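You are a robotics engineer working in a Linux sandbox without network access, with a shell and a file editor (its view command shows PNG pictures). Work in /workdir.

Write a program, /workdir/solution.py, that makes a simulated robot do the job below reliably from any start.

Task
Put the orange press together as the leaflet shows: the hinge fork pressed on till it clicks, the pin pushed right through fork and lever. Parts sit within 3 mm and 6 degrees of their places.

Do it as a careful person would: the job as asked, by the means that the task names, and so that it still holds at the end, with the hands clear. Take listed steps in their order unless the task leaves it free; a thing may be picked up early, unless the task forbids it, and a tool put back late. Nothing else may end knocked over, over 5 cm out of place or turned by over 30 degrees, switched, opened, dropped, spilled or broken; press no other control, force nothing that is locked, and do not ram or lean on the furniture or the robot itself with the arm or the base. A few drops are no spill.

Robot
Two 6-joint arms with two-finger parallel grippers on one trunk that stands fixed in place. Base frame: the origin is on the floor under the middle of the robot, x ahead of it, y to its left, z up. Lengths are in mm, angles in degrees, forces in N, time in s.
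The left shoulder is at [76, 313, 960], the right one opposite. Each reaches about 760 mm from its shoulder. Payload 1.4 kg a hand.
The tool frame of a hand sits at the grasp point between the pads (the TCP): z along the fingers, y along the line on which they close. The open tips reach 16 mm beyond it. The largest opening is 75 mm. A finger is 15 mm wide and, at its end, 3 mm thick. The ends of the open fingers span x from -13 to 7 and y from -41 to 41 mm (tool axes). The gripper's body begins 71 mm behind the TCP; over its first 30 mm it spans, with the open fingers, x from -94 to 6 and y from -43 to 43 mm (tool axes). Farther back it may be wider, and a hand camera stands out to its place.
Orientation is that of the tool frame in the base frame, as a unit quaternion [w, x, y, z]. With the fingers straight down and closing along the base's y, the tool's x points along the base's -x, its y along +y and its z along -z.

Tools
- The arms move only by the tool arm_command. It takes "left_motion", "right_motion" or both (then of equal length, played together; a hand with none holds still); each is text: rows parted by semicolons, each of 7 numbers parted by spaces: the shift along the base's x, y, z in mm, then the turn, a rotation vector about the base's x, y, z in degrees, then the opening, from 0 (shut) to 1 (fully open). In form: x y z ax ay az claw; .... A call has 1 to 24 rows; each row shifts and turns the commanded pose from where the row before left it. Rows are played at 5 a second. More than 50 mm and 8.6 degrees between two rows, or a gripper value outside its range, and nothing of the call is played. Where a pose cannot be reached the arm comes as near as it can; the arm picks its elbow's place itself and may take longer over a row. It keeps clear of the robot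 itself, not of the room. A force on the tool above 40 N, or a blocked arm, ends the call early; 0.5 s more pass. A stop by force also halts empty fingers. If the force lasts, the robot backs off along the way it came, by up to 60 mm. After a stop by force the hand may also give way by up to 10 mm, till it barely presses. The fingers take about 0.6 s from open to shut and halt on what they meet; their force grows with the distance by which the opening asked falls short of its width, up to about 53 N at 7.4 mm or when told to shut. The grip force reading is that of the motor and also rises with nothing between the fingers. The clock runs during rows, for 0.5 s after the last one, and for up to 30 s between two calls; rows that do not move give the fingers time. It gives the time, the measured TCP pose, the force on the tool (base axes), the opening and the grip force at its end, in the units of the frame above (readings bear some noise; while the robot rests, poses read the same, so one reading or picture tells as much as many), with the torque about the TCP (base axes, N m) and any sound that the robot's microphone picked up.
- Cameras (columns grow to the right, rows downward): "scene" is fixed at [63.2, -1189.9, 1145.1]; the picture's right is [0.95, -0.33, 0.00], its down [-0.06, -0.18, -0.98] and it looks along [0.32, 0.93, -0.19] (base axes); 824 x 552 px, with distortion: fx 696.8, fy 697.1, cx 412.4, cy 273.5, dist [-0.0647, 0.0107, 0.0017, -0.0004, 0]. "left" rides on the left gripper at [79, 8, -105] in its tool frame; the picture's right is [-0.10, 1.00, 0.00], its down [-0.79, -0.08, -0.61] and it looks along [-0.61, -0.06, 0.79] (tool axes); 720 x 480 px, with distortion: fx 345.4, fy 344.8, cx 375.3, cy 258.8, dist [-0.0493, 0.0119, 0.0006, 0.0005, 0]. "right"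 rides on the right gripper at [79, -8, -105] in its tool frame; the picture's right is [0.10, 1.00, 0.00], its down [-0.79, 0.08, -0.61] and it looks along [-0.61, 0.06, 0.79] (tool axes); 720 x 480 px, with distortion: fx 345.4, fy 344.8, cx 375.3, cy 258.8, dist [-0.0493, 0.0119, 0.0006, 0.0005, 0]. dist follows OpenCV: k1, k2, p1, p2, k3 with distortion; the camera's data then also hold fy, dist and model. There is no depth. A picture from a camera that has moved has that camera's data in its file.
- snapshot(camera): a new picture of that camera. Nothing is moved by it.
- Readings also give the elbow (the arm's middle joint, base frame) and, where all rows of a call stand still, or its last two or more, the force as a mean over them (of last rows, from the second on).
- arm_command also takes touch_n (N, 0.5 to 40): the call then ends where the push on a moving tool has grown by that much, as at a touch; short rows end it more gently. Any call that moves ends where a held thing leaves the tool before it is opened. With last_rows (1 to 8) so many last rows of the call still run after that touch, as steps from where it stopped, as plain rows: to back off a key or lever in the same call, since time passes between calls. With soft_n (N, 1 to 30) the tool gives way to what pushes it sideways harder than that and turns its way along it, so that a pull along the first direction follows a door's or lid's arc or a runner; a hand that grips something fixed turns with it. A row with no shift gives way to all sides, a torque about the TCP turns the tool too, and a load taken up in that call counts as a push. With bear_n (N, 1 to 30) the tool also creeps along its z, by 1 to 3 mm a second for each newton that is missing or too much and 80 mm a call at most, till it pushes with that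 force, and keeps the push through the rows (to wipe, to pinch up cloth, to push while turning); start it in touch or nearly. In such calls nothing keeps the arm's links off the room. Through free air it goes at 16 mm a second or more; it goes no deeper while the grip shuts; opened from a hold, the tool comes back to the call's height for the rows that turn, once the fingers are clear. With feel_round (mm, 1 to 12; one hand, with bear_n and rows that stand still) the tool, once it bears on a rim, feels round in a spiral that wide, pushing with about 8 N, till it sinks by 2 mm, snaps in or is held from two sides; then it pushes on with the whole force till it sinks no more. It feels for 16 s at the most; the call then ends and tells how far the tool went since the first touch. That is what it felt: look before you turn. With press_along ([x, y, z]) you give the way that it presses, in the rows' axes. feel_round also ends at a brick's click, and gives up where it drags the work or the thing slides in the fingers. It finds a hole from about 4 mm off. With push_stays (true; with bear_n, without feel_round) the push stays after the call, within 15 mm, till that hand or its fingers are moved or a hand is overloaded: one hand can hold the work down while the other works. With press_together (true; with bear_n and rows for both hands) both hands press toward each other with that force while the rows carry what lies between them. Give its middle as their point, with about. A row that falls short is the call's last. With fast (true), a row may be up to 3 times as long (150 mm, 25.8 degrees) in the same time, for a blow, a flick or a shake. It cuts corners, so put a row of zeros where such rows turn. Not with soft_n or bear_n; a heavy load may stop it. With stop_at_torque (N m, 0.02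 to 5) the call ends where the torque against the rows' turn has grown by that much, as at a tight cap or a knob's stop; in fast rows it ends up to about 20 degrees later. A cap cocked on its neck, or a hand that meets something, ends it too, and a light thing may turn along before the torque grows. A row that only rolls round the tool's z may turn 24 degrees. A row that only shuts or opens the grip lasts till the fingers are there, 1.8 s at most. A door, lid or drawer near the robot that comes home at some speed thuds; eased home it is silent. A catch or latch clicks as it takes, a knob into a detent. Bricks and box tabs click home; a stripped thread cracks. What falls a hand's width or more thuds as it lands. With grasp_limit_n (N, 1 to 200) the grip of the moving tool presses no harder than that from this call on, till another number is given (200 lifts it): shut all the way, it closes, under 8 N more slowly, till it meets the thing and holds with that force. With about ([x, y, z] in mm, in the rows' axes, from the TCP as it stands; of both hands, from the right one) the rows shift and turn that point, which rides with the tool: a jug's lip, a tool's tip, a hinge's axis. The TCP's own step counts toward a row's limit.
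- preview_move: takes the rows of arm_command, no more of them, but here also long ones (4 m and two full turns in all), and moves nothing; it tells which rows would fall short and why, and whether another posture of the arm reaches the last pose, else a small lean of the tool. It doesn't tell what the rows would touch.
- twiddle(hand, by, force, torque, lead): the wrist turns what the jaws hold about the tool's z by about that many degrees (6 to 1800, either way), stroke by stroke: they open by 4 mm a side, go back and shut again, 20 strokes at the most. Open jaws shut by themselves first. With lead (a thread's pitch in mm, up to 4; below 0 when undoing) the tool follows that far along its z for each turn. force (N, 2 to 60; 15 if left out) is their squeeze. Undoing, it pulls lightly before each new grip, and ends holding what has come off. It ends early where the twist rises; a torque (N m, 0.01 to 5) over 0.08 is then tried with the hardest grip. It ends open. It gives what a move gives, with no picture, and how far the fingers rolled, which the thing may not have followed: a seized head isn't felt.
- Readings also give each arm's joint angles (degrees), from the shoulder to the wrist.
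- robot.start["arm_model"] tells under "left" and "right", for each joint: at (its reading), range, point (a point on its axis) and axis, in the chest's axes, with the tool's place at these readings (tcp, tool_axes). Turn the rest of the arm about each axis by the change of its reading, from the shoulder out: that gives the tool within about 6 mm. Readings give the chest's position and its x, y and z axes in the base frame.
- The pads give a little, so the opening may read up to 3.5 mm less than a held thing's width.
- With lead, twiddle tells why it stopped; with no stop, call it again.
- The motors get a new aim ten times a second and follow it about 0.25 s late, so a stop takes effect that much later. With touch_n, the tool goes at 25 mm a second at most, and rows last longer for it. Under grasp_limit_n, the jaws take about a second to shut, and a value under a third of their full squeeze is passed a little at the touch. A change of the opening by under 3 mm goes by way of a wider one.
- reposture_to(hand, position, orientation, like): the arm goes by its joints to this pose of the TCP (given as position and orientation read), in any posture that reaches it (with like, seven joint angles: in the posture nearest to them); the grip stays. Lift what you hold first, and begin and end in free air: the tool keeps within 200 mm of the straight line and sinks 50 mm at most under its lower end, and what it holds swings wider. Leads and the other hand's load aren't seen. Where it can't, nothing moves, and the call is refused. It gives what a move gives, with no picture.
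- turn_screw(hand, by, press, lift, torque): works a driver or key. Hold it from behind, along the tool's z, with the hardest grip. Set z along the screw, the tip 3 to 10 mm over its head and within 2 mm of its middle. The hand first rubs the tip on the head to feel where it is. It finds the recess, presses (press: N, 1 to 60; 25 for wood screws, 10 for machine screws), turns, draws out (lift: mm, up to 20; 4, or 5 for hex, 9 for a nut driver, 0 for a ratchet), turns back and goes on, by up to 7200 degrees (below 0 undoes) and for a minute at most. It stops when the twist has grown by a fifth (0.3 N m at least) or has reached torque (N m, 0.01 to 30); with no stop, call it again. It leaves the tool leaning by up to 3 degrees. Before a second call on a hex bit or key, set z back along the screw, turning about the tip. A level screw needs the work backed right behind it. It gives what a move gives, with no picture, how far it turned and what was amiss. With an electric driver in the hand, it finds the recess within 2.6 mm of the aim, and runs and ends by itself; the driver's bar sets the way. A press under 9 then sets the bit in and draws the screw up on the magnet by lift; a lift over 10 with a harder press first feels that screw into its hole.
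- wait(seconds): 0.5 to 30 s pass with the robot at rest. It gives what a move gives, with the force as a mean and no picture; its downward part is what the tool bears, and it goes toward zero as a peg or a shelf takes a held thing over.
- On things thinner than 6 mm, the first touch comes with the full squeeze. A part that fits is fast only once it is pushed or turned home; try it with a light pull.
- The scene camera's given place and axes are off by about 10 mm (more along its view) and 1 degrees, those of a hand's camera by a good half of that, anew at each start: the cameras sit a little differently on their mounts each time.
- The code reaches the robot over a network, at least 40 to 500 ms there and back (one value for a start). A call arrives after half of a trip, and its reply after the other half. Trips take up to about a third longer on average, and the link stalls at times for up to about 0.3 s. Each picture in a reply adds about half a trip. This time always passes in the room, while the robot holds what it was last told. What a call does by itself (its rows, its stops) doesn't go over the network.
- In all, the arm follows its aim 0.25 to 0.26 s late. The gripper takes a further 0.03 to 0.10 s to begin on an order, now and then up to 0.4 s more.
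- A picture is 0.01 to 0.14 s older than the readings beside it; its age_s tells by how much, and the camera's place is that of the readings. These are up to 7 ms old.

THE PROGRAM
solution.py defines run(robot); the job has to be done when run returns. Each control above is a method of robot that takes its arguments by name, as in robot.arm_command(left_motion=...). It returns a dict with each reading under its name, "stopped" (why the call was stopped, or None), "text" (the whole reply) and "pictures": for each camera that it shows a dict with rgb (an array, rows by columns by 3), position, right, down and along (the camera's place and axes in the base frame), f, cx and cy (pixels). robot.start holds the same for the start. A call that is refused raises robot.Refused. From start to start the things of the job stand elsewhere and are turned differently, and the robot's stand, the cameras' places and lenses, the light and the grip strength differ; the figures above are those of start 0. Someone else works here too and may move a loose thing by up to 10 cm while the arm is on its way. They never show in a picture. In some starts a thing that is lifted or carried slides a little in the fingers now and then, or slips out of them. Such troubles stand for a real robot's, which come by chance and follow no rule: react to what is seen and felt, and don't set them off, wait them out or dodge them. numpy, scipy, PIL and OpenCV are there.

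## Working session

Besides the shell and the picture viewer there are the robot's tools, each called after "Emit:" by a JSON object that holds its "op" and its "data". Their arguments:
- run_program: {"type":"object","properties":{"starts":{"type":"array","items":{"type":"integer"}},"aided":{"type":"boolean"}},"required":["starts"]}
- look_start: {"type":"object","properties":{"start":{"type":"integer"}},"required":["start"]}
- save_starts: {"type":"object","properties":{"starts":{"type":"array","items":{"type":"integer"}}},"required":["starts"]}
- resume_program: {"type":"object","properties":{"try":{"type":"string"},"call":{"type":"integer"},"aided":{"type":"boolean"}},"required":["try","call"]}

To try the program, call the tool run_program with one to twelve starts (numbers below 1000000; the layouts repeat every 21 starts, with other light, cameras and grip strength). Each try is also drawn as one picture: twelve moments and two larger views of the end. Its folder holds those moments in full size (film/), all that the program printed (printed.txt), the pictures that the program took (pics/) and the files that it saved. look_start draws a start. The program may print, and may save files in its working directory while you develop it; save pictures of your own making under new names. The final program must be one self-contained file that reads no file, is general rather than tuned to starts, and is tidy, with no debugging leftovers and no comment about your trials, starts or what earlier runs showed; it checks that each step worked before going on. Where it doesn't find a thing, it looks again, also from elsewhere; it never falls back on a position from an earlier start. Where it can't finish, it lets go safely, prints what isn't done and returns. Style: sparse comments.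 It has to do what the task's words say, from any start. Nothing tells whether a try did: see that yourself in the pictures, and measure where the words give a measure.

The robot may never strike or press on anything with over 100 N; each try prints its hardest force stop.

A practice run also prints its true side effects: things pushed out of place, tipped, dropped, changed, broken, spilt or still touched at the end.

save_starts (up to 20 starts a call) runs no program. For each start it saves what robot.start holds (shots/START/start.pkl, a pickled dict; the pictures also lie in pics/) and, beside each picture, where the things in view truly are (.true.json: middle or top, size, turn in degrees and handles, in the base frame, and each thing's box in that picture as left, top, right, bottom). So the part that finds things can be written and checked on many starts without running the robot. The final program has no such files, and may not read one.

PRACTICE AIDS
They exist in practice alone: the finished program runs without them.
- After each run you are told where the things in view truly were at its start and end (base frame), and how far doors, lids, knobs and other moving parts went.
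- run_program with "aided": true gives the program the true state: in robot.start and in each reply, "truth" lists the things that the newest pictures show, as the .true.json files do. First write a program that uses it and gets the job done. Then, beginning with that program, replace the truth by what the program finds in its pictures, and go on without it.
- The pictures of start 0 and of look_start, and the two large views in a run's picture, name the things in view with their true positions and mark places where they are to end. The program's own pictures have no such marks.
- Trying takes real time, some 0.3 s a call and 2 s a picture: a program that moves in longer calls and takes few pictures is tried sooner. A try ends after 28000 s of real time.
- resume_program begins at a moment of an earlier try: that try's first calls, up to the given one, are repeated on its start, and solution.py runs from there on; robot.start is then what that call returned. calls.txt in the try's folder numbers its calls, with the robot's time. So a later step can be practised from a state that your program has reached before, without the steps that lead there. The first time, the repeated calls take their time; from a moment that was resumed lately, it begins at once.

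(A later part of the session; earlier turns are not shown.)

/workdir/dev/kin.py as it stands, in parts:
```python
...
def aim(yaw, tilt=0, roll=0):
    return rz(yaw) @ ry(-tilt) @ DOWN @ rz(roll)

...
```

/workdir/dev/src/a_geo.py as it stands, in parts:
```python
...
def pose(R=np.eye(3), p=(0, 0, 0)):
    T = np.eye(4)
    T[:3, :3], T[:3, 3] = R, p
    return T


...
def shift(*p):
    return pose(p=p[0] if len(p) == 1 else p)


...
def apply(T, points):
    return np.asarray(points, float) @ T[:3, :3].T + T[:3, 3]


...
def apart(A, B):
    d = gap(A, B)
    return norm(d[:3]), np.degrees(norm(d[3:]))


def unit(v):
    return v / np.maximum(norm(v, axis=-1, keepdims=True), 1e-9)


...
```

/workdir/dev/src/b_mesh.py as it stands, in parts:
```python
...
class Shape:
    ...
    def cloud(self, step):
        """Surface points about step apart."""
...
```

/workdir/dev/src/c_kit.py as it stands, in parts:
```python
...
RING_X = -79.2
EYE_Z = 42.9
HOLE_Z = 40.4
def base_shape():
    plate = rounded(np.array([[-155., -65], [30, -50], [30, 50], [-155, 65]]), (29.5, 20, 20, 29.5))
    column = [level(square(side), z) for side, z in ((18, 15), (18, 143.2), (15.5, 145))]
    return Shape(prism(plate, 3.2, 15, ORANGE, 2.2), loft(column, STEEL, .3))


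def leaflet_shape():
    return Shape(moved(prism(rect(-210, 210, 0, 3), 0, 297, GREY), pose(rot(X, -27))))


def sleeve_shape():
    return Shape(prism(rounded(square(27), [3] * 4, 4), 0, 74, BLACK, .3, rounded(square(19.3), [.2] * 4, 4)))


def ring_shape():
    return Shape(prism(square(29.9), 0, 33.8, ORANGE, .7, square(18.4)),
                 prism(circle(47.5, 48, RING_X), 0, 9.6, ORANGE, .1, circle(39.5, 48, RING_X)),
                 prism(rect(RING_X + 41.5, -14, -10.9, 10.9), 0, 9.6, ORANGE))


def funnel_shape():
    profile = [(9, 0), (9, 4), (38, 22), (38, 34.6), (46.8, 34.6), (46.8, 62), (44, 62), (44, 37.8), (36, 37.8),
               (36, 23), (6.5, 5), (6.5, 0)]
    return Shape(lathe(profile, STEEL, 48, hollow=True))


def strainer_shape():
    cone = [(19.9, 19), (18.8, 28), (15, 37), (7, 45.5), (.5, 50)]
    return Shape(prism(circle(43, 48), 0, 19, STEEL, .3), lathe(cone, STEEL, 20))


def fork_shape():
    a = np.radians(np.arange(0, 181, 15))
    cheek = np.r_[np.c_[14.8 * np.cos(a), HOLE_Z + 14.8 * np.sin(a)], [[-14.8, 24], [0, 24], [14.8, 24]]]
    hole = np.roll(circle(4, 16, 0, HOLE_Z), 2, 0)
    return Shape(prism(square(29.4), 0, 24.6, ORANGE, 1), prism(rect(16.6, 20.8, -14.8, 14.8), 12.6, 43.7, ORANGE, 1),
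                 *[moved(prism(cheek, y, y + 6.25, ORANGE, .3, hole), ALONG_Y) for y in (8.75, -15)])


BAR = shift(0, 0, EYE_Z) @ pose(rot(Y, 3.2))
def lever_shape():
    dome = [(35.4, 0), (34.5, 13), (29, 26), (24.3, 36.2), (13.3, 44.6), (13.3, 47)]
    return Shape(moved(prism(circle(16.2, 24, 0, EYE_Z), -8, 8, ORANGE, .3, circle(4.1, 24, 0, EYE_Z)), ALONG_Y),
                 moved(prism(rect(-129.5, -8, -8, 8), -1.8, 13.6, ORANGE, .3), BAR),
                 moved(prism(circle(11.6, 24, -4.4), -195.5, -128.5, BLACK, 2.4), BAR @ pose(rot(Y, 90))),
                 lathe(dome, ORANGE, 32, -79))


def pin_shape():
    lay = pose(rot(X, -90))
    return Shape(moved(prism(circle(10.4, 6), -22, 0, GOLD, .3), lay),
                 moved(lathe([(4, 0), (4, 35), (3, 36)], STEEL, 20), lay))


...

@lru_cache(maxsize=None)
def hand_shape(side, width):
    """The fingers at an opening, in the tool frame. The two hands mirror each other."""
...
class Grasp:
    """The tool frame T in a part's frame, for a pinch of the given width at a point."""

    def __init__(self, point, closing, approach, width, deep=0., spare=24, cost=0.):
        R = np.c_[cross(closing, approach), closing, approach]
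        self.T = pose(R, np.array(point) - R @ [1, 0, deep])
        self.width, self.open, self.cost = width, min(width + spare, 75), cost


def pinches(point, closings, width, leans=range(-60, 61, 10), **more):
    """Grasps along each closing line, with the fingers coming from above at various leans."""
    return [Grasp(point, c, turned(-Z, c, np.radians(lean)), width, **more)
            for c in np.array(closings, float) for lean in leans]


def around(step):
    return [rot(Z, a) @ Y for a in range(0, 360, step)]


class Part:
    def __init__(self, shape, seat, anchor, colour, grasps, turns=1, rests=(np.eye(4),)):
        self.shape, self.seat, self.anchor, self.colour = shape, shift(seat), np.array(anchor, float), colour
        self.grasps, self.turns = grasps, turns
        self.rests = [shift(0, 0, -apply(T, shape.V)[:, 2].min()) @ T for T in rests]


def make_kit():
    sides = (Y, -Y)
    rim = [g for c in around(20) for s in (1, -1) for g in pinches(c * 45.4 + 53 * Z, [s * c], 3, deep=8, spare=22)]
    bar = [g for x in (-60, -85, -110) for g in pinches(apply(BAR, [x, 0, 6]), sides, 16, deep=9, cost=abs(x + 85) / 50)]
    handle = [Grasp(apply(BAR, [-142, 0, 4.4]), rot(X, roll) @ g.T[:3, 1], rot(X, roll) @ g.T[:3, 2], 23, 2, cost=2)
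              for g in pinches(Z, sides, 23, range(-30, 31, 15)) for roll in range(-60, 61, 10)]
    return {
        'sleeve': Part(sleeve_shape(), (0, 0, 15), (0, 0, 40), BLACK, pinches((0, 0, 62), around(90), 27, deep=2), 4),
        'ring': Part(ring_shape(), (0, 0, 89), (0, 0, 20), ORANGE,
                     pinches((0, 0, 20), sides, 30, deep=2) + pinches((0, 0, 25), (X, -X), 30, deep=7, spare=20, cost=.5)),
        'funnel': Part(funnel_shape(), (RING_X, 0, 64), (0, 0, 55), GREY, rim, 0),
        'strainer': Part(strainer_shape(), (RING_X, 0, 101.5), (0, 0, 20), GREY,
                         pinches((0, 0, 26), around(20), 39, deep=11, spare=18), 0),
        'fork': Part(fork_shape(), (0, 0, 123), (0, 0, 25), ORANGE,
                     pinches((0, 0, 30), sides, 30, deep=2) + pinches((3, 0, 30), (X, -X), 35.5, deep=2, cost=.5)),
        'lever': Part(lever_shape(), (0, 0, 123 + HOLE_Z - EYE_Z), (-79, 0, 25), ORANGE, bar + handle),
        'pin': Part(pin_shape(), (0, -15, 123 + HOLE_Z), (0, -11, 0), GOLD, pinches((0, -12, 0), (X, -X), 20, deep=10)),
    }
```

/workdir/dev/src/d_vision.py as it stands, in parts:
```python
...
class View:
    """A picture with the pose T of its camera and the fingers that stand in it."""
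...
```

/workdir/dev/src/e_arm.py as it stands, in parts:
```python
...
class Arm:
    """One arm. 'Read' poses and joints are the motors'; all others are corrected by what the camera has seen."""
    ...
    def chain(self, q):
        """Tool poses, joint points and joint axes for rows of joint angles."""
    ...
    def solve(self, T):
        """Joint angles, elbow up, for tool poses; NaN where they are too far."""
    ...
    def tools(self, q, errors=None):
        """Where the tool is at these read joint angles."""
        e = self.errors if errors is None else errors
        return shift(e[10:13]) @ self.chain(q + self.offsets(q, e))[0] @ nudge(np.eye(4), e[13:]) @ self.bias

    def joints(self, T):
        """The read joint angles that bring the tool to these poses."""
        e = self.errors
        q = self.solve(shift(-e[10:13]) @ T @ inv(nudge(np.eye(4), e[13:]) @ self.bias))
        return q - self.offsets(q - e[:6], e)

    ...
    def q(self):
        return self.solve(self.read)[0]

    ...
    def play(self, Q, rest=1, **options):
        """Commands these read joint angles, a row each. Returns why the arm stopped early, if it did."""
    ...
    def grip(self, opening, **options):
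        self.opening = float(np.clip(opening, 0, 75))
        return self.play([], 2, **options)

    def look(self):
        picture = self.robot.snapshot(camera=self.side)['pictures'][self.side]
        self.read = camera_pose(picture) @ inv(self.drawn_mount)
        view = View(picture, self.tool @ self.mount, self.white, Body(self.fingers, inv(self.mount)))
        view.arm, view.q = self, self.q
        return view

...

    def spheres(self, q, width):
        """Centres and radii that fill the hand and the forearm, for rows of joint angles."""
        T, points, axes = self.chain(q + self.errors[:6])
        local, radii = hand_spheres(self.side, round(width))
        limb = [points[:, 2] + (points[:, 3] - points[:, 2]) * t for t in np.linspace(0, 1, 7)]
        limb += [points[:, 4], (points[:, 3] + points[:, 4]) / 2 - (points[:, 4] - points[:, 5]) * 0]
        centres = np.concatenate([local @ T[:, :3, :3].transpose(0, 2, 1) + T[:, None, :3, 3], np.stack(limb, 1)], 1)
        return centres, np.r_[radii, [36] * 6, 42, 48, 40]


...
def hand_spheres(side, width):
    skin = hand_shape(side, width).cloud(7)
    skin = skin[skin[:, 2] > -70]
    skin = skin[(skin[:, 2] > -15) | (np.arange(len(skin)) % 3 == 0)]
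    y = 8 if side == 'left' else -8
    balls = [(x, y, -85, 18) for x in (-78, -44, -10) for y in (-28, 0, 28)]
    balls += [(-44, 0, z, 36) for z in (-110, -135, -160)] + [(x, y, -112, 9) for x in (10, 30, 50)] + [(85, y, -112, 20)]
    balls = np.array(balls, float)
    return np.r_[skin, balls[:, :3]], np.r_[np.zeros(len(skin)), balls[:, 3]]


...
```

```bash
cd /workdir/dev; cat > build.py <<'EOF'
"""python build.py [final | NAME=VALUE ...]: joins src/*.py into sol.py (library) and ../solution.py."""
import glob, sys, os
os.chdir(os.path.dirname(os.path.abspath(__file__)))
text = ''.join(open(f).read() for f in sorted(glob.glob('src/*.py')))
open('sol.py', 'w').write(text)
args = sys.argv[1:]
if args == ['final']:
    open('../solution.py', 'w').write(text)
elif args and args != ['lib']:
    extra = [a for a in args if a.endswith('.py')]
    head = '\n\n' + open('dbg.py').read() + '\n' + open('wrap.py').read() + '\n'
    open('../solution.py', 'w').write(text + head + ''.join(a + '\n' for a in args if '=' in a) + ''.join(open(f).read() for f in extra))
print(len(text.splitlines()), 'lines')
EOF
python - <<'EOF'
import re
p='/workdir/dev/src/e_arm.py'
s=open(p).read()
s=s.replace("(points[:, 3] + points[:, 4]) / 2 - (points[:, 4] - points[:, 5]) * 0]","(points[:, 3] + points[:, 4]) / 2]")
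open(p,'w').write(s)
EOF
python build.py lib
cat > /tmp/t.py <<'EOF'
import sys; sys.path.insert(0,'/workdir/dev')
from sol import *
import pickle,time,json
np.set_printoptions(precision=1,suppress=True,linewidth=170)
class R: start=pickle.load(open('/workdir/shots/0/start.pkl','rb'))
a=Arm(R,'left')
print(a.point, a.axis, np.degrees(a.range), a.wrist, a.flange)
c,r=a.spheres(a.q[None],75); print(c.shape); print(np.c_[c[0],r][r>0])
t=time.time(); T=np.tile(a.tool,(20000,1,1)); q=a.joints(T); print(time.time()-t)
t=time.time(); q=a.solve(T); print(time.time()-t)
kit=make_kit()
for n,p in kit.items(): print(n,len(p.grasps),p.shape.middle,p.shape.radius,len(p.shape.cloud(5)))
print(R.start.keys())
EOF
python /tmp/t.py; ls /workdir/pics | head; cat /workdir/runs/004_start1/printed.txt | tail -5; ls /workdir/runs/*
```

```text
792 lines
[[  60.   300.1  919. ]
 [  75.5  312.7  959.9]
 [  92.1  326.3 1223. ]
 [ 287.1  485.5 1207.5]
 [ 318.1  510.8 1133.8]
 [ 287.4  486.3 1098.3]] [[ 0.   0.  -1. ]
 [-0.6  0.8  0. ]
 [-0.6  0.8  0. ]
 [-0.6  0.8  0. ]
 [ 0.8  0.6  0. ]
 [ 0.  -0.   1. ]] [[-148.  173.]
 [ -88.  118.]
 [   2.  175.]
 [ -88.   88.]
 [   2.  178.]
 [-118.  118.]] [ 287.5  485.8 1133.5] [[ -1.   -0.   -0.  243.1]
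 [ -0.    1.    0.  488.1]
 [  0.    0.   -1.  967.4]
 [  0.    0.    0.    1. ]]
(1, 311, 3)
[[ 321.5  458.9 1051.8   18. ]
 [ 321.5  486.9 1052.2   18. ]
 [ 321.4  514.9 1052.6   18. ]
 [ 287.5  458.8 1051.9   18. ]
 [ 287.5  486.8 1052.3   18. ]
 [ 287.4  514.8 1052.7   18. ]
 [ 253.5  458.7 1052.    18. ]
 [ 253.5  486.7 1052.4   18. ]
 [ 253.4  514.7 1052.8   18. ]
 [ 287.5  486.4 1077.3   36. ]
 [ 287.6  486.1 1102.3   36. ]
 [ 287.6  485.7 1127.3   36. ]
 [ 233.5  494.3 1079.5    9. ]
 [ 213.5  494.3 1079.6    9. ]
 [ 193.5  494.2 1079.6    9. ]
 [ 158.5  494.2 1079.7   20. ]
 [  92.2  326.2 1223.    36. ]
 [ 124.7  352.8 1220.4   36. ]
 [ 157.2  379.3 1217.8   36. ]
 [ 189.7  405.8 1215.3   36. ]
 [ 222.2  432.3 1212.7   36. ]
 [ 254.7  458.8 1210.1   36. ]
 [ 287.2  485.3 1207.5   42. ]
 [ 318.3  510.6 1133.8   48. ]
 [ 302.8  498.  1170.7   40. ]]
0.17922520637512207
0.05313277244567871
sleeve 52 [ 0.  0. 37.] 41.04338680516533 479
ring 52 [-55.9   0.   16.9] 74.33231548256786 577
funnel 468 [ 0.  0. 31.] 56.1359065126769 1320
strainer 234 [ 0.  0. 25.] 49.73932046178356 803
fork 52 [ 3.   0.  27.6] 35.93243659981883 433
lever 208 [-89.7   0.   34.9] 110.27005664751164 1302
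pin 26 [ 0.  7. -0.] 30.808440401941805 121
dict_keys(['stopped', 'text', 'time_s', 'left_position', 'left_orientation', 'left_wrist_force', 'left_ft_torque', 'left_gripper_width', 'left_grip_force', 'left_joint angles', 'left_elbow', 'right_position', 'right_orientation', 'right_wrist_force', 'right_ft_torque', 'right_gripper_width', 'right_grip_force', 'right_joint angles', 'right_elbow', 'chest position', 'chest axes', 'pictures', 'arm_model'])
right_joint angles: [-6.5, -0.8, 0.0, 101.7, 79.7, 90.5, -6.4]
right_elbow: [77.1, -304.7, 1223.8]
chest position: [0.1, -0.0, 960.1]
chest axes: [[1.0, 0.0, 0.0], [0.0, 1.0, 0.0], [0.0, 0.0, 1.0]]
{'stopped': None, 'text': 'left hand would fall short: row 1 (row 1: the arm is stretched; short by 268.0 mm and 0.0 degrees; no clear posture reaches the last pose from here)', 'left hand would fall short': 'row 1 (row 1: the arm is stretched; short by 268.0 mm and 0.0 degrees; no clear posture reaches the last pose from here)', 'pictures': {}}
/workdir/runs/003_start1:
pics

/workdir/runs/004_start1:
calls.txt
film
film.png
log.pkl
pics
printed.txt
solution.py

/workdir/runs/005_start1:
calls.txt
film
film.png
log.pkl
pics
printed.txt
solution.py

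/workdir/runs/006_start1:
calls.txt
film
film.png
hyst.pkl
log.pkl
pics
printed.txt
solution.py

/workdir/runs/007_start3:
calls.txt
film
film.png
log.pkl
pics
printed.txt
solution.py
```

```bash
cd /workdir/dev; cat > src/f_plan.py <<'EOF'


# ---------------------------------------------------------------- planning

TABLE = 740.
WAYS = (0., .8, 3.)


class Space:
    """How far an arm and its load keep from obstacle points, the table and the robot's stand."""

    def __init__(self, arm, points, load=np.zeros((0, 3))):
        self.arm, self.tree, self.load = arm, cKDTree(points), load

    def clearance(self, q, width):
        centres, radii = self.arm.spheres(q, width, self.load)
        x, y, z = np.moveaxis(centres, -1, 0)
        stand = np.hypot(np.maximum(x - 150, 0), np.maximum(z - 872, 0))
        shoulder = np.hypot(np.maximum(np.hypot(x - 60, np.abs(y) - 300) - 65, 0), np.maximum(z - 1010, 0))
        things = self.tree.query(centres, distance_upper_bound=100)[0] - 2.5
        return (np.minimum.reduce([things, stand, shoulder, z - TABLE + 1]) - radii).min(1)

    def path(self, start, end, width, margin=22):
        """Joint angles along a clear way between two postures, or None."""
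        ends = self.clearance(np.array([start, end]), width)
        tips = self.arm.chain([start, end])[0][:, :3, 3]

        def trace(*corners):
            return np.vstack([np.linspace(a, b, int(np.abs(b - a).max() / .04) + 2)[1:] for a, b in zip(corners, corners[1:])])

        def clear(Q):
            gone = norm(self.arm.chain(Q)[0][:, None, :3, 3] - tips, axis=2)
            need = np.minimum((ends - 1.5 + .25 * gone).min(1), margin)
            return all((self.clearance(Q[k::4], width) >= need[k::4]).all() for k in (1, 3, 0, 2) if k < len(Q))

        if clear(trace(start, end)):
            return trace(start, end)
        rng, n = np.random.default_rng(0), 500
        detour = rng.uniform(0, 1, (n, 1)) * rng.normal([0, -.45, .15, .15, 0, 0], [.15, .3, .35, .35, .15, .1], (n, 6))
        t = np.sort(rng.choice([0, .1, .3, .5, .7, .9, 1], (n, 2)))
        vias = start + t[..., None] * (end - start) + detour[:, None]
        vias = vias[self.arm.slack(vias).min(1) > 2]
        corners = np.concatenate([np.tile(start, (len(vias), 1, 1)), vias, np.tile(end, (len(vias), 1, 1))], 1)
        for k in np.argsort(norm(np.diff(corners, axis=1) * [1.5, 1.5, 1.5, 1, 1, .5], axis=2).sum(1)):
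            if self.clearance(vias[k], width).min() > margin and clear(trace(*corners[k])):
                return trace(*corners[k])


def backed(T, way, distance):
    """Tool poses drawn back: upward, and the more against the fingers the greater way is."""
    T = np.array(T)
    T[..., :3, 3] += distance * unit(Z - way * T[..., :3, 2])
    return T


def shifted(T, d):
    return shift(d) @ T


def strain(arm, *poses):
    """A cost for each row of tool poses that grows toward the arm's limits."""
    slack = np.min([arm.slack(arm.joints(T.reshape(-1, 4, 4))) for T in poses], 0).reshape(poses[0].shape[:-2])
    return np.where(slack > 3, np.maximum(20 - slack, 0) / 8, np.inf)


def viewpoints(arm, target, near, far, n=700, seed=0):
    """Postures that put the target in the half of the picture above the fingers; with their camera poses."""
    rng = np.random.default_rng(seed)
    to = np.asarray(target) - arm.point[0]
    heading = np.degrees(np.arctan2(to[1], to[0]))
    angles = np.c_[heading + rng.uniform(-100, 100, n), -rng.uniform(-25, 60, n), rng.uniform(-70, 70, n)]
    R = Rotation.from_euler('ZYZ', angles, degrees=True).as_matrix() @ aim(0)
    ray = R @ arm.mount[:3, :3] @ unit(np.c_[rng.uniform(-.35, .35, n), rng.uniform(-.34, -.26, n), np.ones(n)])[..., None]
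    T = np.tile(np.eye(4), (n, 1, 1))
    T[:, :3, :3], T[:, :3, 3] = R, target - rng.uniform(near, far, (n, 1)) * ray[..., 0] - R @ arm.mount[:3, 3]
    q = arm.joints(T)
    good = arm.slack(q) > 6
    return q[good], T[good] @ arm.mount


class Leg:
    """One carry: which arm takes which grasp, and where to."""

    def __init__(self, arm, grasp, way_in, target, way_out, final):
        self.arm, self.grasp, self.way_in, self.target, self.way_out, self.final = arm, grasp, way_in, target, way_out, final


def plan_leg(arms, part, now, goals, spots, obstacles, handicap):
    """The first carry on the cheapest way of a part from its pose now to a goal, over table spots if need be."""
    G = np.array([g.T for g in part.grasps])
    tree, skin = cKDTree(obstacles), part.shape.cloud(3)
    spaces = [Space(arm, obstacles) for arm in arms]
    stations, ways = [now] + goals, {}

    def costs(poses, at_goal):
        T = np.array(poses)[:, None] @ G
        lean = np.where(T[..., 2, 2] < -.4, (1 + T[..., 2, 2]) * 2, np.inf)
        more = [shifted(T, -part.way * (part.travel + 10))] if at_goal else []
        return np.hstack([strain(arm, T, backed(T, .8, 50), *more) + lean for arm in arms])

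    def check(station, column):
        """The best way to come or go at a station, and what its tightness costs."""
        arm, space, grasp = arms[column // len(G)], spaces[column // len(G)], part.grasps[column % len(G)]
        T, at_goal = stations[station] @ grasp.T, 0 < station <= len(goals)
        own = Space(arm, apply(stations[station], skin))
        if station > len(goals) and tree.query(apply(stations[station], part.shape.cloud(12)))[0].min() < 25:
            C[station] = np.inf
            return 0, np.inf
        room = [40]
        if at_goal:
            q = arm.joints(np.array([shifted(T, -part.way * d) for d in np.linspace(0, part.travel + 10, 6)]))
            room.append(space.clearance(q, grasp.width).min())
        options = []
        for way in WAYS:
            q = arm.joints(np.array([backed(T, way, d) for d in (0, 12, 25, 40, 55)]))
            if arm.slack(q).min() > 2:
                width = grasp.width + 10 if station else grasp.open
                least = min(*room, space.clearance(q, width).min(), own.clearance(q, grasp.open).min() + 2)
                options.append((max(8 - least, 0) / 3 + way / 10 if least > 1.5 else np.inf, way))
        return min(options, default=(np.inf, 0))[::-1]

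    own_cost = np.concatenate([np.array([g.cost for g in part.grasps]) + handicap(arm) for arm in arms])
    C = np.vstack([costs([now], False), costs(goals, True)])
    first, stop = 1 + len(goals), 5
    for _ in range(900):
        route, best = cheapest_route(C, own_cost, first, stop)
        if best > stop + 2 and len(stations) == first and len(spots):
            stations += spots
            C = np.vstack([C, costs(spots, False) + norm(np.array(spots)[:, :3, 3] - now[:3, 3], axis=1)[:, None] / 400])
            continue
        if best == np.inf:
            return None
        fresh = [cell for cell in route if cell not in ways]
        if not fresh:
            (_, column), (station, _) = route[:2]
            leg = Leg(arms[column // len(G)], part.grasps[column % len(G)], ways[route[0]], stations[station], ways[route[1]], station < first)
            leg.cost, leg.hops = best, len(route) // 2
            return leg
        for cell in fresh:
            ways[cell], extra = check(*cell)
            C[cell] += extra


def cheapest_route(C, own_cost, first, stop):
    """C holds the cost of each hold (column) at the start (row 0), at goals and, from row first on, at spots."""
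    onward, tables = C[1:first].min(0) + own_cost, [(C[1:first].argmin(0) + 1, None)]
    totals = [C[0] + onward]
    for _ in range(2 if len(C) > first else 0):
        leave = C[first:] + onward
        through = C[first:] + leave.min(1)[:, None]
        onward = through.min(0) + own_cost + stop
        tables.append((through.argmin(0) + first, leave.argmin(1)))
        totals.append(C[0] + onward)
    hops, column = np.unravel_index(np.argmin(totals), np.shape(totals))
    route, station = [], 0
    for target, next_column in tables[hops::-1]:
        route += [(station, column), (target[column], column)]
        station = target[column]
        column = column if next_column is None else next_column[station - first]
    return route, np.min(totals)
EOF
python - <<'EOF'
p='/workdir/dev/src/e_arm.py'
s=open(p).read()
a=s.index("    def spheres(self, q, width):"); b=s.index("@lru_cache(maxsize=None)\ndef hand_spheres")
s=s[:a]+'''    def spheres(self, q, width, load=np.zeros((0, 3))):
        """Centres and radii that fill the hand, its load and the forearm, for rows of joint angles."""
        T, (_, _, elbow, pitch, yaw, _) = self.tools(q), self.chain(q + self.errors[:6])[1].transpose(1, 0, 2)
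        local, radii = hand_spheres(self.side, round(width))
        limb = [elbow + (pitch - elbow) * t for t in np.linspace(0, 1, 7)] + [(pitch + yaw) / 2, yaw]
        hand = np.r_[load, local] @ T[:, :3, :3].transpose(0, 2, 1) + T[:, None, :3, 3]
        return np.concatenate([hand, np.stack(limb, 1)], 1), np.r_[np.zeros(len(load)), radii, [40] * 6, 46, 44, 52]

    def skin(self):
        """Points on the surface of the whole arm as it stands."""
        centres, radii = self.spheres(self.q[None], self.width)
        _, shoulder, elbow = self.chain(self.q)[1][0, :3]
        centres, radii = np.r_[centres[0], np.linspace(shoulder, elbow, 7)], np.r_[radii, [45] * 7]
        ball = unit(np.random.default_rng(0).normal(size=(60, 3)))
        return np.r_[centres, (centres[radii > 0, None] + ball * radii[radii > 0, None, None]).reshape(-1, 3)]


'''+s[b:]
s=s.replace("balls = [(x, y, -85, 18) for","balls = [(x, y, -87, 21) for").replace("[(-44, 0, z, 36) for z in (-110, -135, -160)] + [(x, y, -112, 9) for x in (10, 30, 50)] + [(85, y, -112, 20)]","[(-44, 0, z, 40) for z in (-112, -135, -160)] + [(x, y, -112, 12) for x in (10, 30, 50)] + [(85, y, -112, 26)]")
open(p,'w').write(s)
p='/workdir/dev/src/c_kit.py'
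s=open(p).read()
a=s.index("class Part:")
s=s[:a]+'''class Part:
    """A part comes to its seat along way, over the length travel. It looks the same after 1/turns of a turn."""

    def __init__(self, shape, seat, travel, anchor, colour, grasps, turns=1, way=-Z, rests=(np.eye(4),)):
        self.shape, self.seat, self.travel, self.way = shape, shift(seat), travel, way
        self.anchor, self.colour, self.grasps, self.turns = np.array(anchor, float), colour, grasps, turns
        self.rests = [shift(0, 0, -apply(T, shape.V)[:, 2].min()) @ T for T in rests]


def make_kit():
    sides = (Y, -Y)
    rim = [g for c in around(20) for s in (1, -1) for g in pinches(c * 45.4 + 54 * Z, [s * c], 3, deep=8, spare=22)]
    bar = [g for x in (-60, -85, -110) for g in pinches(apply(BAR, [x, 0, 6]), sides, 16, deep=9, cost=abs(x + 85) / 50)]
    handle = [Grasp(apply(BAR, [-142, 0, 4.4]), rot(X, roll) @ g.T[:3, 1], rot(X, roll) @ g.T[:3, 2], 23, 2, cost=2)
              for g in pinches(Z, sides, 23, range(-30, 31, 15)) for roll in range(-60, 61, 10)]
    collar = pinches((0, 0, 20), sides, 30, deep=4) + pinches((0, 0, 26), (X, -X), 30, deep=7, spare=20, cost=.5)
    cheeks = pinches((0, 0, 32), sides, 30, deep=3) + pinches((3, 0, 30), (X, -X), 35.5, deep=3, cost=.5)
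    return {
        'sleeve': Part(sleeve_shape(), (0, 0, 15), 130, (0, 0, 40), BLACK, pinches((0, 0, 65), around(90), 27, deep=7), 4),
        'ring': Part(ring_shape(), (0, 0, 89), 56, (0, 0, 20), ORANGE, collar),
        'funnel': Part(funnel_shape(), (RING_X, 0, 64), 35, (0, 0, 55), GREY, rim, 18),
        'strainer': Part(strainer_shape(), (RING_X, 0, 101.5), 25, (0, 0, 20), GREY,
                         pinches((0, 0, 29), around(20), 38, deep=11, spare=18), 18),
        'fork': Part(fork_shape(), (0, 0, 123), 22, (0, 0, 25), ORANGE, cheeks),
        'lever': Part(lever_shape(), (0, 0, 123 + HOLE_Z - EYE_Z), 32, (-79, 0, 25), ORANGE, bar + handle),
        'pin': Part(pin_shape(), (0, -15, 123 + HOLE_Z), 36, (0, -11, 0), GOLD,
                    pinches((0, -13, 1.5), (X, -X), 20, deep=11), way=Y),
    }
'''
open(p,'w').write(s)
EOF
cat > tplan.py <<'EOF'
import sys; sys.path.insert(0,'/workdir/dev')
from sol import *
import pickle,time,json,glob
np.set_printoptions(precision=1,suppress=True,linewidth=170)
NAMES={'column sleeve':'sleeve','ring bracket':'ring','juice funnel':'funnel','cone strainer':'strainer','press lever':'lever','hinge pin':'pin','hinge fork':'fork'}
def truth(k,kit):
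    th={}
    for f in glob.glob(f'/workdir/shots/{k}/pics/*.true.json'):
        for t in json.load(open(f))['things']: th[t['name']]=t
    out={}
    for n,m in NAMES.items():
        if n not in th: continue
        t=th[n]; out[m]=pose(rot(Z,t['yaw']),t['centre'])@shift(-kit[m].shape.middle)
        out[m][2,3]=TABLE+kit[m].rests[0][2,3]
    g=np.array(th['clay griddle']['centre'])
    base=pose(rot(Z,-135),(437,-150,740)) if k==14 else pose(rot(Z,-90),(g[0]+125,g[1]+482,740))
    return out,base@shift(62.5,0,0)
if __name__=='__main__':
  kit=make_kit(); B=base_shape(); L=leaflet_shape()
  for k in map(int,sys.argv[1:]):
    class R: start=pickle.load(open(f'/workdir/shots/{k}/start.pkl','rb'))
    arms=[Arm(R,s) for s in ('left','right')]
    T,base=truth(k,kit)
    line=f'{k} {base[:2,3]}'
    fixed=np.vstack([apply(base,B.cloud(4))]+[apply(base@shift(-62+d,115,0),L.cloud(12)) for d in (-100,100)])
    for n,p in kit.items():
        if n not in T: line+=f' | {n} -'; T[n]=base@p.seat; continue
        obst=np.vstack([fixed]+[apply(T[m],kit[m].shape.cloud(4)) for m in T if m!=n])
        goals=[base@p.seat@pose(rot(Z,360/p.turns*j)) for j in range(p.turns)]
        spots=[pose(rot(Z,a),(x,y,TABLE))@shift(-p.anchor*[1,1,0])@p.rests[0] for x in range(300,560,60) for y in range(-330,340,60) for a in (range(0,360//p.turns,30))]
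        way=p.way; p.way=base[:3,:3]@way
        t=time.time(); leg=plan_leg(arms,p,T[n],goals,spots,obst,lambda a:0); p.way=way
        if leg is None: line+=f' | {n} NONE'
        else: line+=f' | {n[:3]} {leg.arm.side[0]} h{leg.hops} c{leg.cost:.1f} t{np.degrees(np.arccos(-leg.grasp.T[2,2])):.0f} {time.time()-t:.0f}s'
        T[n]=goals[0]
    print(line,flush=True)
EOF
python build.py lib; (python tplan.py $(seq 0 2 20) > /tmp/p0 2>&1 &  python tplan.py $(seq 1 2 20) > /tmp/p1 2>&1; wait); cat /tmp/p0 /tmp/p1
```

```text
962 lines
0 [615.  -60.5] | sle r h1 c3.4 t50 1s | rin r h1 c4.2 t50 1s | fun l h1 c1.4 t40 3s | str l h1 c5.4 t50 8s | for r h1 c3.4 t50 0s | lev l h1 c5.7 t42 1s | pin r h1 c4.2 t40 0s
2 [ 565.  -110.5] | sle r h1 c2.9 t40 1s | rin r h2 c8.6 t10 5s | fun l h1 c1.5 t40 3s | str l h1 c4.8 t40 7s | for r h2 c7.7 t0 2s | lev r h1 c5.4 t60 1s | pin r h1 c3.9 t30 0s
4 [565.  -10.5] | sle l h1 c3.4 t50 0s | ring NONE | fun l h1 c0.9 t30 3s | str l h1 c4.1 t30 11s | for r h2 c8.0 t0 2s | lev l h1 c4.3 t25 0s | pin l h1 c4.3 t40 0s
6 [615.  -60.5] | sle r h1 c3.4 t50 0s | rin r h1 c4.2 t50 0s | fun l h1 c1.4 t40 1s | str l h1 c5.6 t40 5s | for r h1 c5.7 t40 0s | lev l h1 c4.6 t30 1s | pin l h2 c11.7 t20 11s
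8 [515.  -60.5] | sle r h1 c2.5 t30 1s | rin r h2 c7.8 t0 3s | fun l h1 c0.5 t20 2s | str l h1 c4.1 t30 18s | for r h1 c3.2 t40 1s | lev l h1 c2.5 t20 0s | pin l h1 c4.3 t40 0s
10 [515.  -60.5] | sle r h1 c2.7 t30 1s | rin r h1 c4.0 t30 1s | fun l h1 c0.5 t20 2s | str l h1 c4.4 t30 18s | for r h1 c2.7 t20 0s | lev r h1 c2.9 t50 1s | pin r h1 c3.9 t30 0s
12 [565.  -10.5] | sle r h1 c3.4 t50 0s | rin r h2 c9.0 t10 4s | fun l h1 c0.9 t30 3s | str l h1 c4.2 t30 13s | for r h1 c2.8 t40 0s | lev l h1 c3.3 t20 0s | pin r h1 c4.2 t40 0s
Traceback (most recent call last):
  File "/workdir/dev/tplan.py", line 23, in <module>
    T,base=truth(k,kit)
           ~~~~~^^^^^^^
  File "/workdir/dev/tplan.py", line 15, in truth
    g=np.array(th['clay griddle']['centre'])
               ~~^^^^^^^^^^^^^^^^
KeyError: 'clay griddle'
1 [ 465.  -110.5] | sle r h1 c2.8 t30 2s | rin r h1 c1.8 t20 1s | fun l h1 c0.7 t20 3s | str l h1 c5.0 t20 18s | for r h1 c4.2 t20 1s | lev l h2 c7.1 t0 7s | pin r h1 c4.9 t30 0s
3 [ 465.  -110.5] | sle r h1 c2.8 t30 1s | rin r h1 c3.9 t10 0s | fun l h1 c0.5 t20 4s | str l h1 c5.0 t20 13s | for r h1 c2.9 t10 1s | lev r h1 c1.4 t30 0s | pin r h2 c10.1 t0 19s
5 [ 565.  -110.5] | sle r h1 c2.9 t40 1s | rin r h2 c9.1 t20 4s | fun l h1 c1.3 t40 2s | str l h1 c4.7 t40 8s | for r h1 c2.9 t30 0s | lev r h1 c5.4 t60 0s | pin r h2 c10.2 t0 13s
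7 [565.  -60.5] | sle l h1 c4.0 t60 1s | rin r h2 c8.6 t10 3s | fun l h1 c1.0 t30 4s | str l h1 c4.9 t40 12s | for r h1 c4.3 t40 0s | lev l h1 c4.0 t20 0s | pin r h2 c10.1 t0 22s
9 [615.  -60.5] | sle r h1 c3.4 t50 0s | rin r h2 c11.2 t30 4s | fun l h1 c1.5 t40 2s | str l h1 c5.4 t50 7s | for r h2 c8.6 t0 2s | lev l h1 c5.7 t42 0s | pin r h2 c11.3 t10 10s
11 [615.  -60.5] | sle r h1 c3.4 t50 0s | rin r h1 c4.2 t50 0s | fun l h1 c1.3 t40 2s | str l h1 c5.4 t50 12s | for r h2 c8.6 t0 2s | lev l h1 c4.2 t30 0s | pin r h1 c4.2 t40 0s
13 [565.  -10.5] | sle r h1 c3.4 t50 1s | ring NONE | fun l h1 c1.0 t30 5s | str l h1 c4.2 t30 11s | for r h2 c7.9 t0 2s | lev l h1 c4.3 t25 0s | pin r h1 c4.4 t40 0s
15 [515.  -60.5] | sle r h1 c2.6 t30 1s | rin r h1 c4.2 t30 0s | funnel NONE | str l h1 c4.2 t30 16s | for r h1 c1.9 t40 0s | lev r h1 c2.9 t50 1s | pin l h1 c4.2 t40 0s
17 [465.  -10.5] | sle r h1 c2.5 t30 1s | rin r h1 c2.1 t30 1s | fun l h1 c0.1 t10 2s | str l h1 c4.2 t10 23s | for r h2 c6.8 t0 2s | lev l h1 c3.9 t10 0s | pin r h1 c3.9 t30 0s
19 [ 565.  -210.5] | sle r h1 c2.5 t30 1s | rin r h1 c3.1 t20 0s | funnel NONE | str r h1 c5.6 t50 4s | for r h2 c7.5 t10 2s | lev l h2 c8.9 t10 6s | pin r h2 c10.0 t0 4s
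```

```bash
cd /workdir/dev; cat > /tmp/t.py <<'EOF'
import sys; sys.path.insert(0,'/workdir/dev')
from tplan import *
kit=make_kit()
for k in range(21):
    try: T,base=truth(k,kit)
    except KeyError: print(k,'nogriddle'); continue
    print(k,base[:2,3],' '.join('%s(%d,%d,%d)'%(n[:3],*T[n][:2,3],np.degrees(np.arctan2(T[n][1,0],T[n][0,0]))) for n in T))
for k,n in ((4,'ring'),(13,'ring'),(15,'funnel'),(19,'funnel')):
    class R: start=pickle.load(open(f'/workdir/shots/{k}/start.pkl','rb'))
    T,base=truth(k,kit); p=kit[n]
    for s in ('left','right'):
        a=Arm(R,s); G=T[n]@np.array([g.T for g in p.grasps])
        s0=a.slack(a.joints(G)); s1=a.slack(a.joints(backed(G,.8,50)))
        i=np.argsort(-np.minimum(s0,s1))[:4]
        sp=Space(a,np.zeros((1,3)))
        for j in i:
            if s0[j]>-90: print(k,n,s,j,s0[j].round(1),s1[j].round(1),np.degrees(np.arccos(-G[j,2,2])).round(),np.degrees(a.joints(G[j])),sp.clearance(a.joints(G[j]),40))
EOF
python /tmp/t.py
```

```text
0 [615.  -60.5] sle(463,-29,88) rin(588,-285,-114) fun(645,300,-90) str(516,305,-76) lev(446,168,-174) pin(469,26,-105) for(467,-136,4)
1 [ 465.  -110.5] sle(254,-203,14) rin(428,-326,-135) fun(622,306,6) str(316,342,-29) lev(302,203,162) pin(279,-81,5) for(267,-349,167)
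2 [ 565.  -110.5] sle(468,-69,153) rin(529,-225,166) fun(690,259,174) str(477,318,-19) lev(357,127,179) pin(435,-148,18) for(419,-223,73)
3 [ 465.  -110.5] sle(259,-310,-25) rin(542,-223,62) fun(511,321,84) str(303,331,103) lev(272,112,-177) pin(292,-135,-93) for(338,-270,-142)
4 [565.  -10.5] sle(344,-228,-133) rin(755,-247,-47) fun(573,373,165) str(438,373,-95) lev(380,238,178) pin(443,-107,174) for(444,-251,67)
5 [ 565.  -110.5] sle(380,-131,-165) rin(570,-243,114) fun(665,327,-37) str(414,269,-69) lev(418,152,-179) pin(435,-88,174) for(423,-283,-178)
6 [615.  -60.5] sle(488,-87,-110) rin(604,-305,-76) fun(645,308,102) str(465,308,-115) lev(423,152,-166) pin(464,41,109) for(404,-198,-81)
7 [565.  -60.5] sle(357,-220,67) rin(535,-259,25) fun(614,317,163) str(459,308,71) lev(388,153,-172) pin(394,-100,-173) for(356,-320,-41)
8 [515.  -60.5] sle(584,-155,-58) rin(464,-200,77) fun(577,364,52) str(364,299,-98) lev(539,194,1) pin(356,-124,158) for(320,-315,105)
9 [615.  -60.5] sle(505,84,-102) rin(644,-271,5) fun(696,291,-166) str(478,328,-73) lev(409,212,171) pin(492,-77,169) for(454,-235,94)
10 [515.  -60.5] sle(326,-303,94) rin(457,-141,106) fun(546,271,-6) str(355,359,-18) lev(378,155,-177) pin(333,-17,-16) for(316,-206,37)
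11 [615.  -60.5] sle(502,-140,-65) rin(610,-260,-141) fun(617,313,-93) str(472,-5,12) lev(419,165,-166) pin(426,-122,-98) for(513,-286,70)
12 [565.  -10.5] sle(398,-265,67) rin(519,-195,177) fun(566,333,163) str(418,324,35) lev(359,196,-175) pin(387,-19,-1) for(452,-172,-29)
13 [565.  -10.5] sle(445,104,-100) rin(760,-159,-1) fun(592,332,76) str(448,359,-9) lev(417,203,-177) pin(428,-115,-39) for(490,-207,88)
14 nogriddle
15 [515.  -60.5] sle(417,-333,85) rin(458,-201,169) fun(725,224,135) str(419,323,-122) lev(302,165,-177) pin(378,-12,-166) for(343,-201,125)
16 nogriddle
17 [465.  -10.5] sle(308,155,171) rin(455,-235,-109) fun(514,343,8) str(281,349,107) lev(387,219,177) pin(305,11,24) for(320,-266,32)
18 [ 565.  -110.5] sle(459,-175,-95) rin(572,-358,-170) fun(643,287,57) str(443,258,-46) lev(379,126,175) pin(473,-72,172) for(441,-266,111)
19 [ 565.  -210.5] sle(454,-193,122) rin(506,-350,174) fun(740,111,-123) str(459,236,13) lev(435,99,164) pin(377,-161,93) for(461,-263,69)
20 [615.  -60.5] sle(512,-117,115) rin(590,-221,25) fun(738,292,-122) str(457,373,-141) lev(606,250,32) pin(468,-3,116) for(409,-301,-36)
4 ring right 38 -31.6 -30.0 60.0 [[ -6.5  90.4  35.6   5.1  48.8 149.6]] [-19.4]
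13 ring right 0 4.0 25.6 60.0 [[ 13.9  86.3  30.    3.7 102.8   7.6]] [-19.8]
13 ring right 23 -50.1 -49.8 40.0 [[  14.4   85.9   31.5   23.    99.8 -168.1]] [7.6]
13 ring right 24 -51.7 -51.3 50.0 [[  14.8   81.2   50.3   -1.   102.  -169.7]] [-8.2]
13 ring right 25 -53.8 -53.5 60.0 [[  15.1   83.    56.6  -19.5  103.9 -171.8]] [-26.9]
15 funnel left 39 46.6 54.6 60.0 [[  6.8  61.5  72.6 -13.6  74.3  -9.3]] [16.3]
15 funnel left 312 46.4 54.1 60.0 [[  7.   61.5  72.4 -12.8 109.   11.5]] [16.3]
15 funnel left 286 43.1 52.1 60.0 [[  2.1  63.4  69.1 -13.3  87.5  -1.5]] [16.3]
15 funnel left 65 41.7 50.8 60.0 [[ 11.7  64.1  67.7 -12.4  95.8   3.4]] [16.3]
19 funnel left 156 26.6 38.2 60.0 [[13.9 71.3 52.6 -4.3 99.4  5.5]] [16.2]
19 funnel left 377 25.1 37.3 60.0 [[18.4 72.1 51.1 -4.  86.  -2.3]] [16.2]
19 funnel left 351 24.9 35.2 60.0 [[ 13.6  71.8  50.9   0.1  64.9 -15.7]] [16.2]
19 funnel left 182 22.0 32.0 60.0 [[ 18.6  73.   48.    3.7 120.3  19.7]] [16.2]
```

```bash
cd /workdir/dev; df -h /workdir | tail -1; cat /workdir/runs/007_start3/pics/005_right.json; python - <<'EOF'
p='/workdir/dev/src/f_plan.py'
s=open(p).read()
s=s.replace('''        return np.hstack([strain(arm, T, backed(T, .8, 50), *more) + lean for arm in arms])
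''','''        barred = np.array([np.inf if at_goal and not g.firm else 0 for g in part.grasps])
        return np.hstack([strain(arm, T, backed(T, .8, 50), *more) + lean + barred for arm in arms])
''')
s=s.replace('''        for cell in fresh:
            ways[cell], extra = check(*cell)
            C[cell] += extra
''','''        for cell in fresh:
            ways[cell], extra = check(*cell)
            C[cell] += extra
        for cell in ways:
            C[cell] -= .02
''')
open(p,'w').write(s)
p='/workdir/dev/src/c_kit.py'
s=open(p).read()
s=s.replace("deep=0., spare=24, cost=0.):","deep=0., spare=24, cost=0., firm=True):").replace("self.width, self.open, self.cost = width, min(width + spare, 75), cost","self.width, self.open, self.cost, self.firm = width, min(width + spare, 75), cost, firm")
s=s.replace('''    cheeks = pinches''','''    band = [g for c in around(30) if c[0] < .8 for s in (1, -1)
            for g in pinches(c * 43.5 + [RING_X, 0, 6], [s * c], 8, range(-40, 41, 20), deep=13, cost=2, firm=False)]
    cheeks = pinches''').replace("ORANGE, collar),","ORANGE, collar + band),")
open(p,'w').write(s)
EOF
cat > wrap.py <<'EOF'
import os, functools
STOP_AFTER = None
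RESUME = None
PIC_DIR = None
COUNT = {'calls': 0, 'pics': 0, 'marks': 0}
def _view_state(v):
    d = {k: x for k, x in v.__dict__.items() if k not in ('rgb', 'image', 'classes', 'masks', 'ridges')}
    return d
def _view_getattr(v, k):
    if k != 'rgb': raise AttributeError(k)
    d, n = v.__dict__['source']
    d = d or PIC_DIR
    files = sorted((f for f in glob.glob(d + '/pics/*.png') if not os.path.basename(f).startswith('000')), key=lambda f: int(os.path.basename(f).split('_')[0]))
    v.rgb = cv2.imread(files[n])[..., ::-1].copy()
    return v.rgb
View.__getstate__ = _view_state
View.__getattr__ = _view_getattr
_look = Arm.look
def _look2(self):
    v = _look(self); v.source = (None, COUNT['pics']); COUNT['pics'] += 1
    return v
Arm.look = _look2
class Tap:
    def __init__(s, robot): s._r = robot; s.start = robot.start; s.Refused = robot.Refused; s.t = 0
    def __getattr__(s, k):
        if k.startswith('__'): raise AttributeError(k)
        def call(**kw):
            r = getattr(s._r, k)(**kw); COUNT['calls'] += 1
            s.t = r.get('time_s', s.t)
            CALLS.append((k, kw, {a: b for a, b in r.items() if a != 'pictures'}))
            return r
        return call
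    def __reduce__(s): return (type(None), ())
CALLS = []
class _P(pickle.Pickler):
    def persistent_id(s, o):
        if isinstance(o, Tap): return 'robot'
        if isinstance(o, type) and o.__module__ == Arm.__module__: return 'class:' + o.__name__
        if isinstance(o, dict) and 'pictures' in o and o['pictures']: return 'reply'
class _U(pickle.Unpickler):
    robot = None
    def persistent_load(s, k):
        return s.robot if k == 'robot' else {} if k == 'reply' else globals()[k[6:]]
def mark(tag, obj):
    os.makedirs('marks', exist_ok=True)
    with open('marks/%03d_%s_c%d.pkl' % (COUNT['marks'], tag, COUNT['calls']), 'wb') as f: _P(f).dump(obj)
    COUNT['marks'] += 1
def unmark(fn, robot=None):
    global PIC_DIR
    PIC_DIR = os.path.dirname(os.path.dirname(fn))
    u = _U(open(fn, 'rb')); u.robot = robot
    return u.load()
def log(*a):
    with open('log.txt', 'a') as f: print('[%d %.0fs]' % (COUNT['calls'], CALLS[-1][2].get('time_s', -1) if CALLS else 0), *a, file=f)
def finish():
    pickle.dump(CALLS, open('calls.pkl', 'wb'))
EOF
cat > x1.py <<'EOF'

def run(robot):
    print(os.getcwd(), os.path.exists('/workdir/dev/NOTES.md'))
    robot = Tap(robot)
    arms = [Arm(robot, s) for s in ('left', 'right')]
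    out = []
    for a in arms:
        for k, (x, y, z, yaw, tilt, roll) in enumerate([(340, 150, 975, -25, 20, 0), (380, 60, 990, -35, 30, 0), (280, 150, 970, -20, -5, 0), (400, 280, 960, -5, 10, 0), (480, 250, 950, -5, 30, 0)]):
            q = a.joints(pose(aim(a.sign * yaw, tilt, a.sign * roll), (x, a.sign * y, z)))[0]
            Q = Space(a, np.zeros((1, 3))).path(a.q, q, 75)
            print(a.side, a.slack(q), len(Q), a.play(Q[1::2].tolist() + [q], 2), apart(a.read, a.command))
            out.append(a.look())
            if k == 0:
                a.grip(0); a.play([], 2); out.append(a.look()); a.grip(75); a.play([], 2)
        a.play(Space(a, np.zeros((1, 3))).path(a.q, a.home, 75)[1::2])
    mark('views', (arms, out)); finish()
EOF
python build.py x1.py
```

```text
/dev/vda        252G  1.7G   80G   3% /
{"position": [313.6, -27.3, 1019.5], "right": [0.0772, 0.9967, -0.0246], "down": [0.6622, -0.0327, 0.7487], "along": [0.7454, -0.074, -0.6624], "f": 345.4, "cx": 375.3, "cy": 258.8, "fy": 344.8, "dist": [-0.0493, 0.0119, 0.0006, 0.0005, 0], "model": "radial", "age_s": 0.041}967 lines
```

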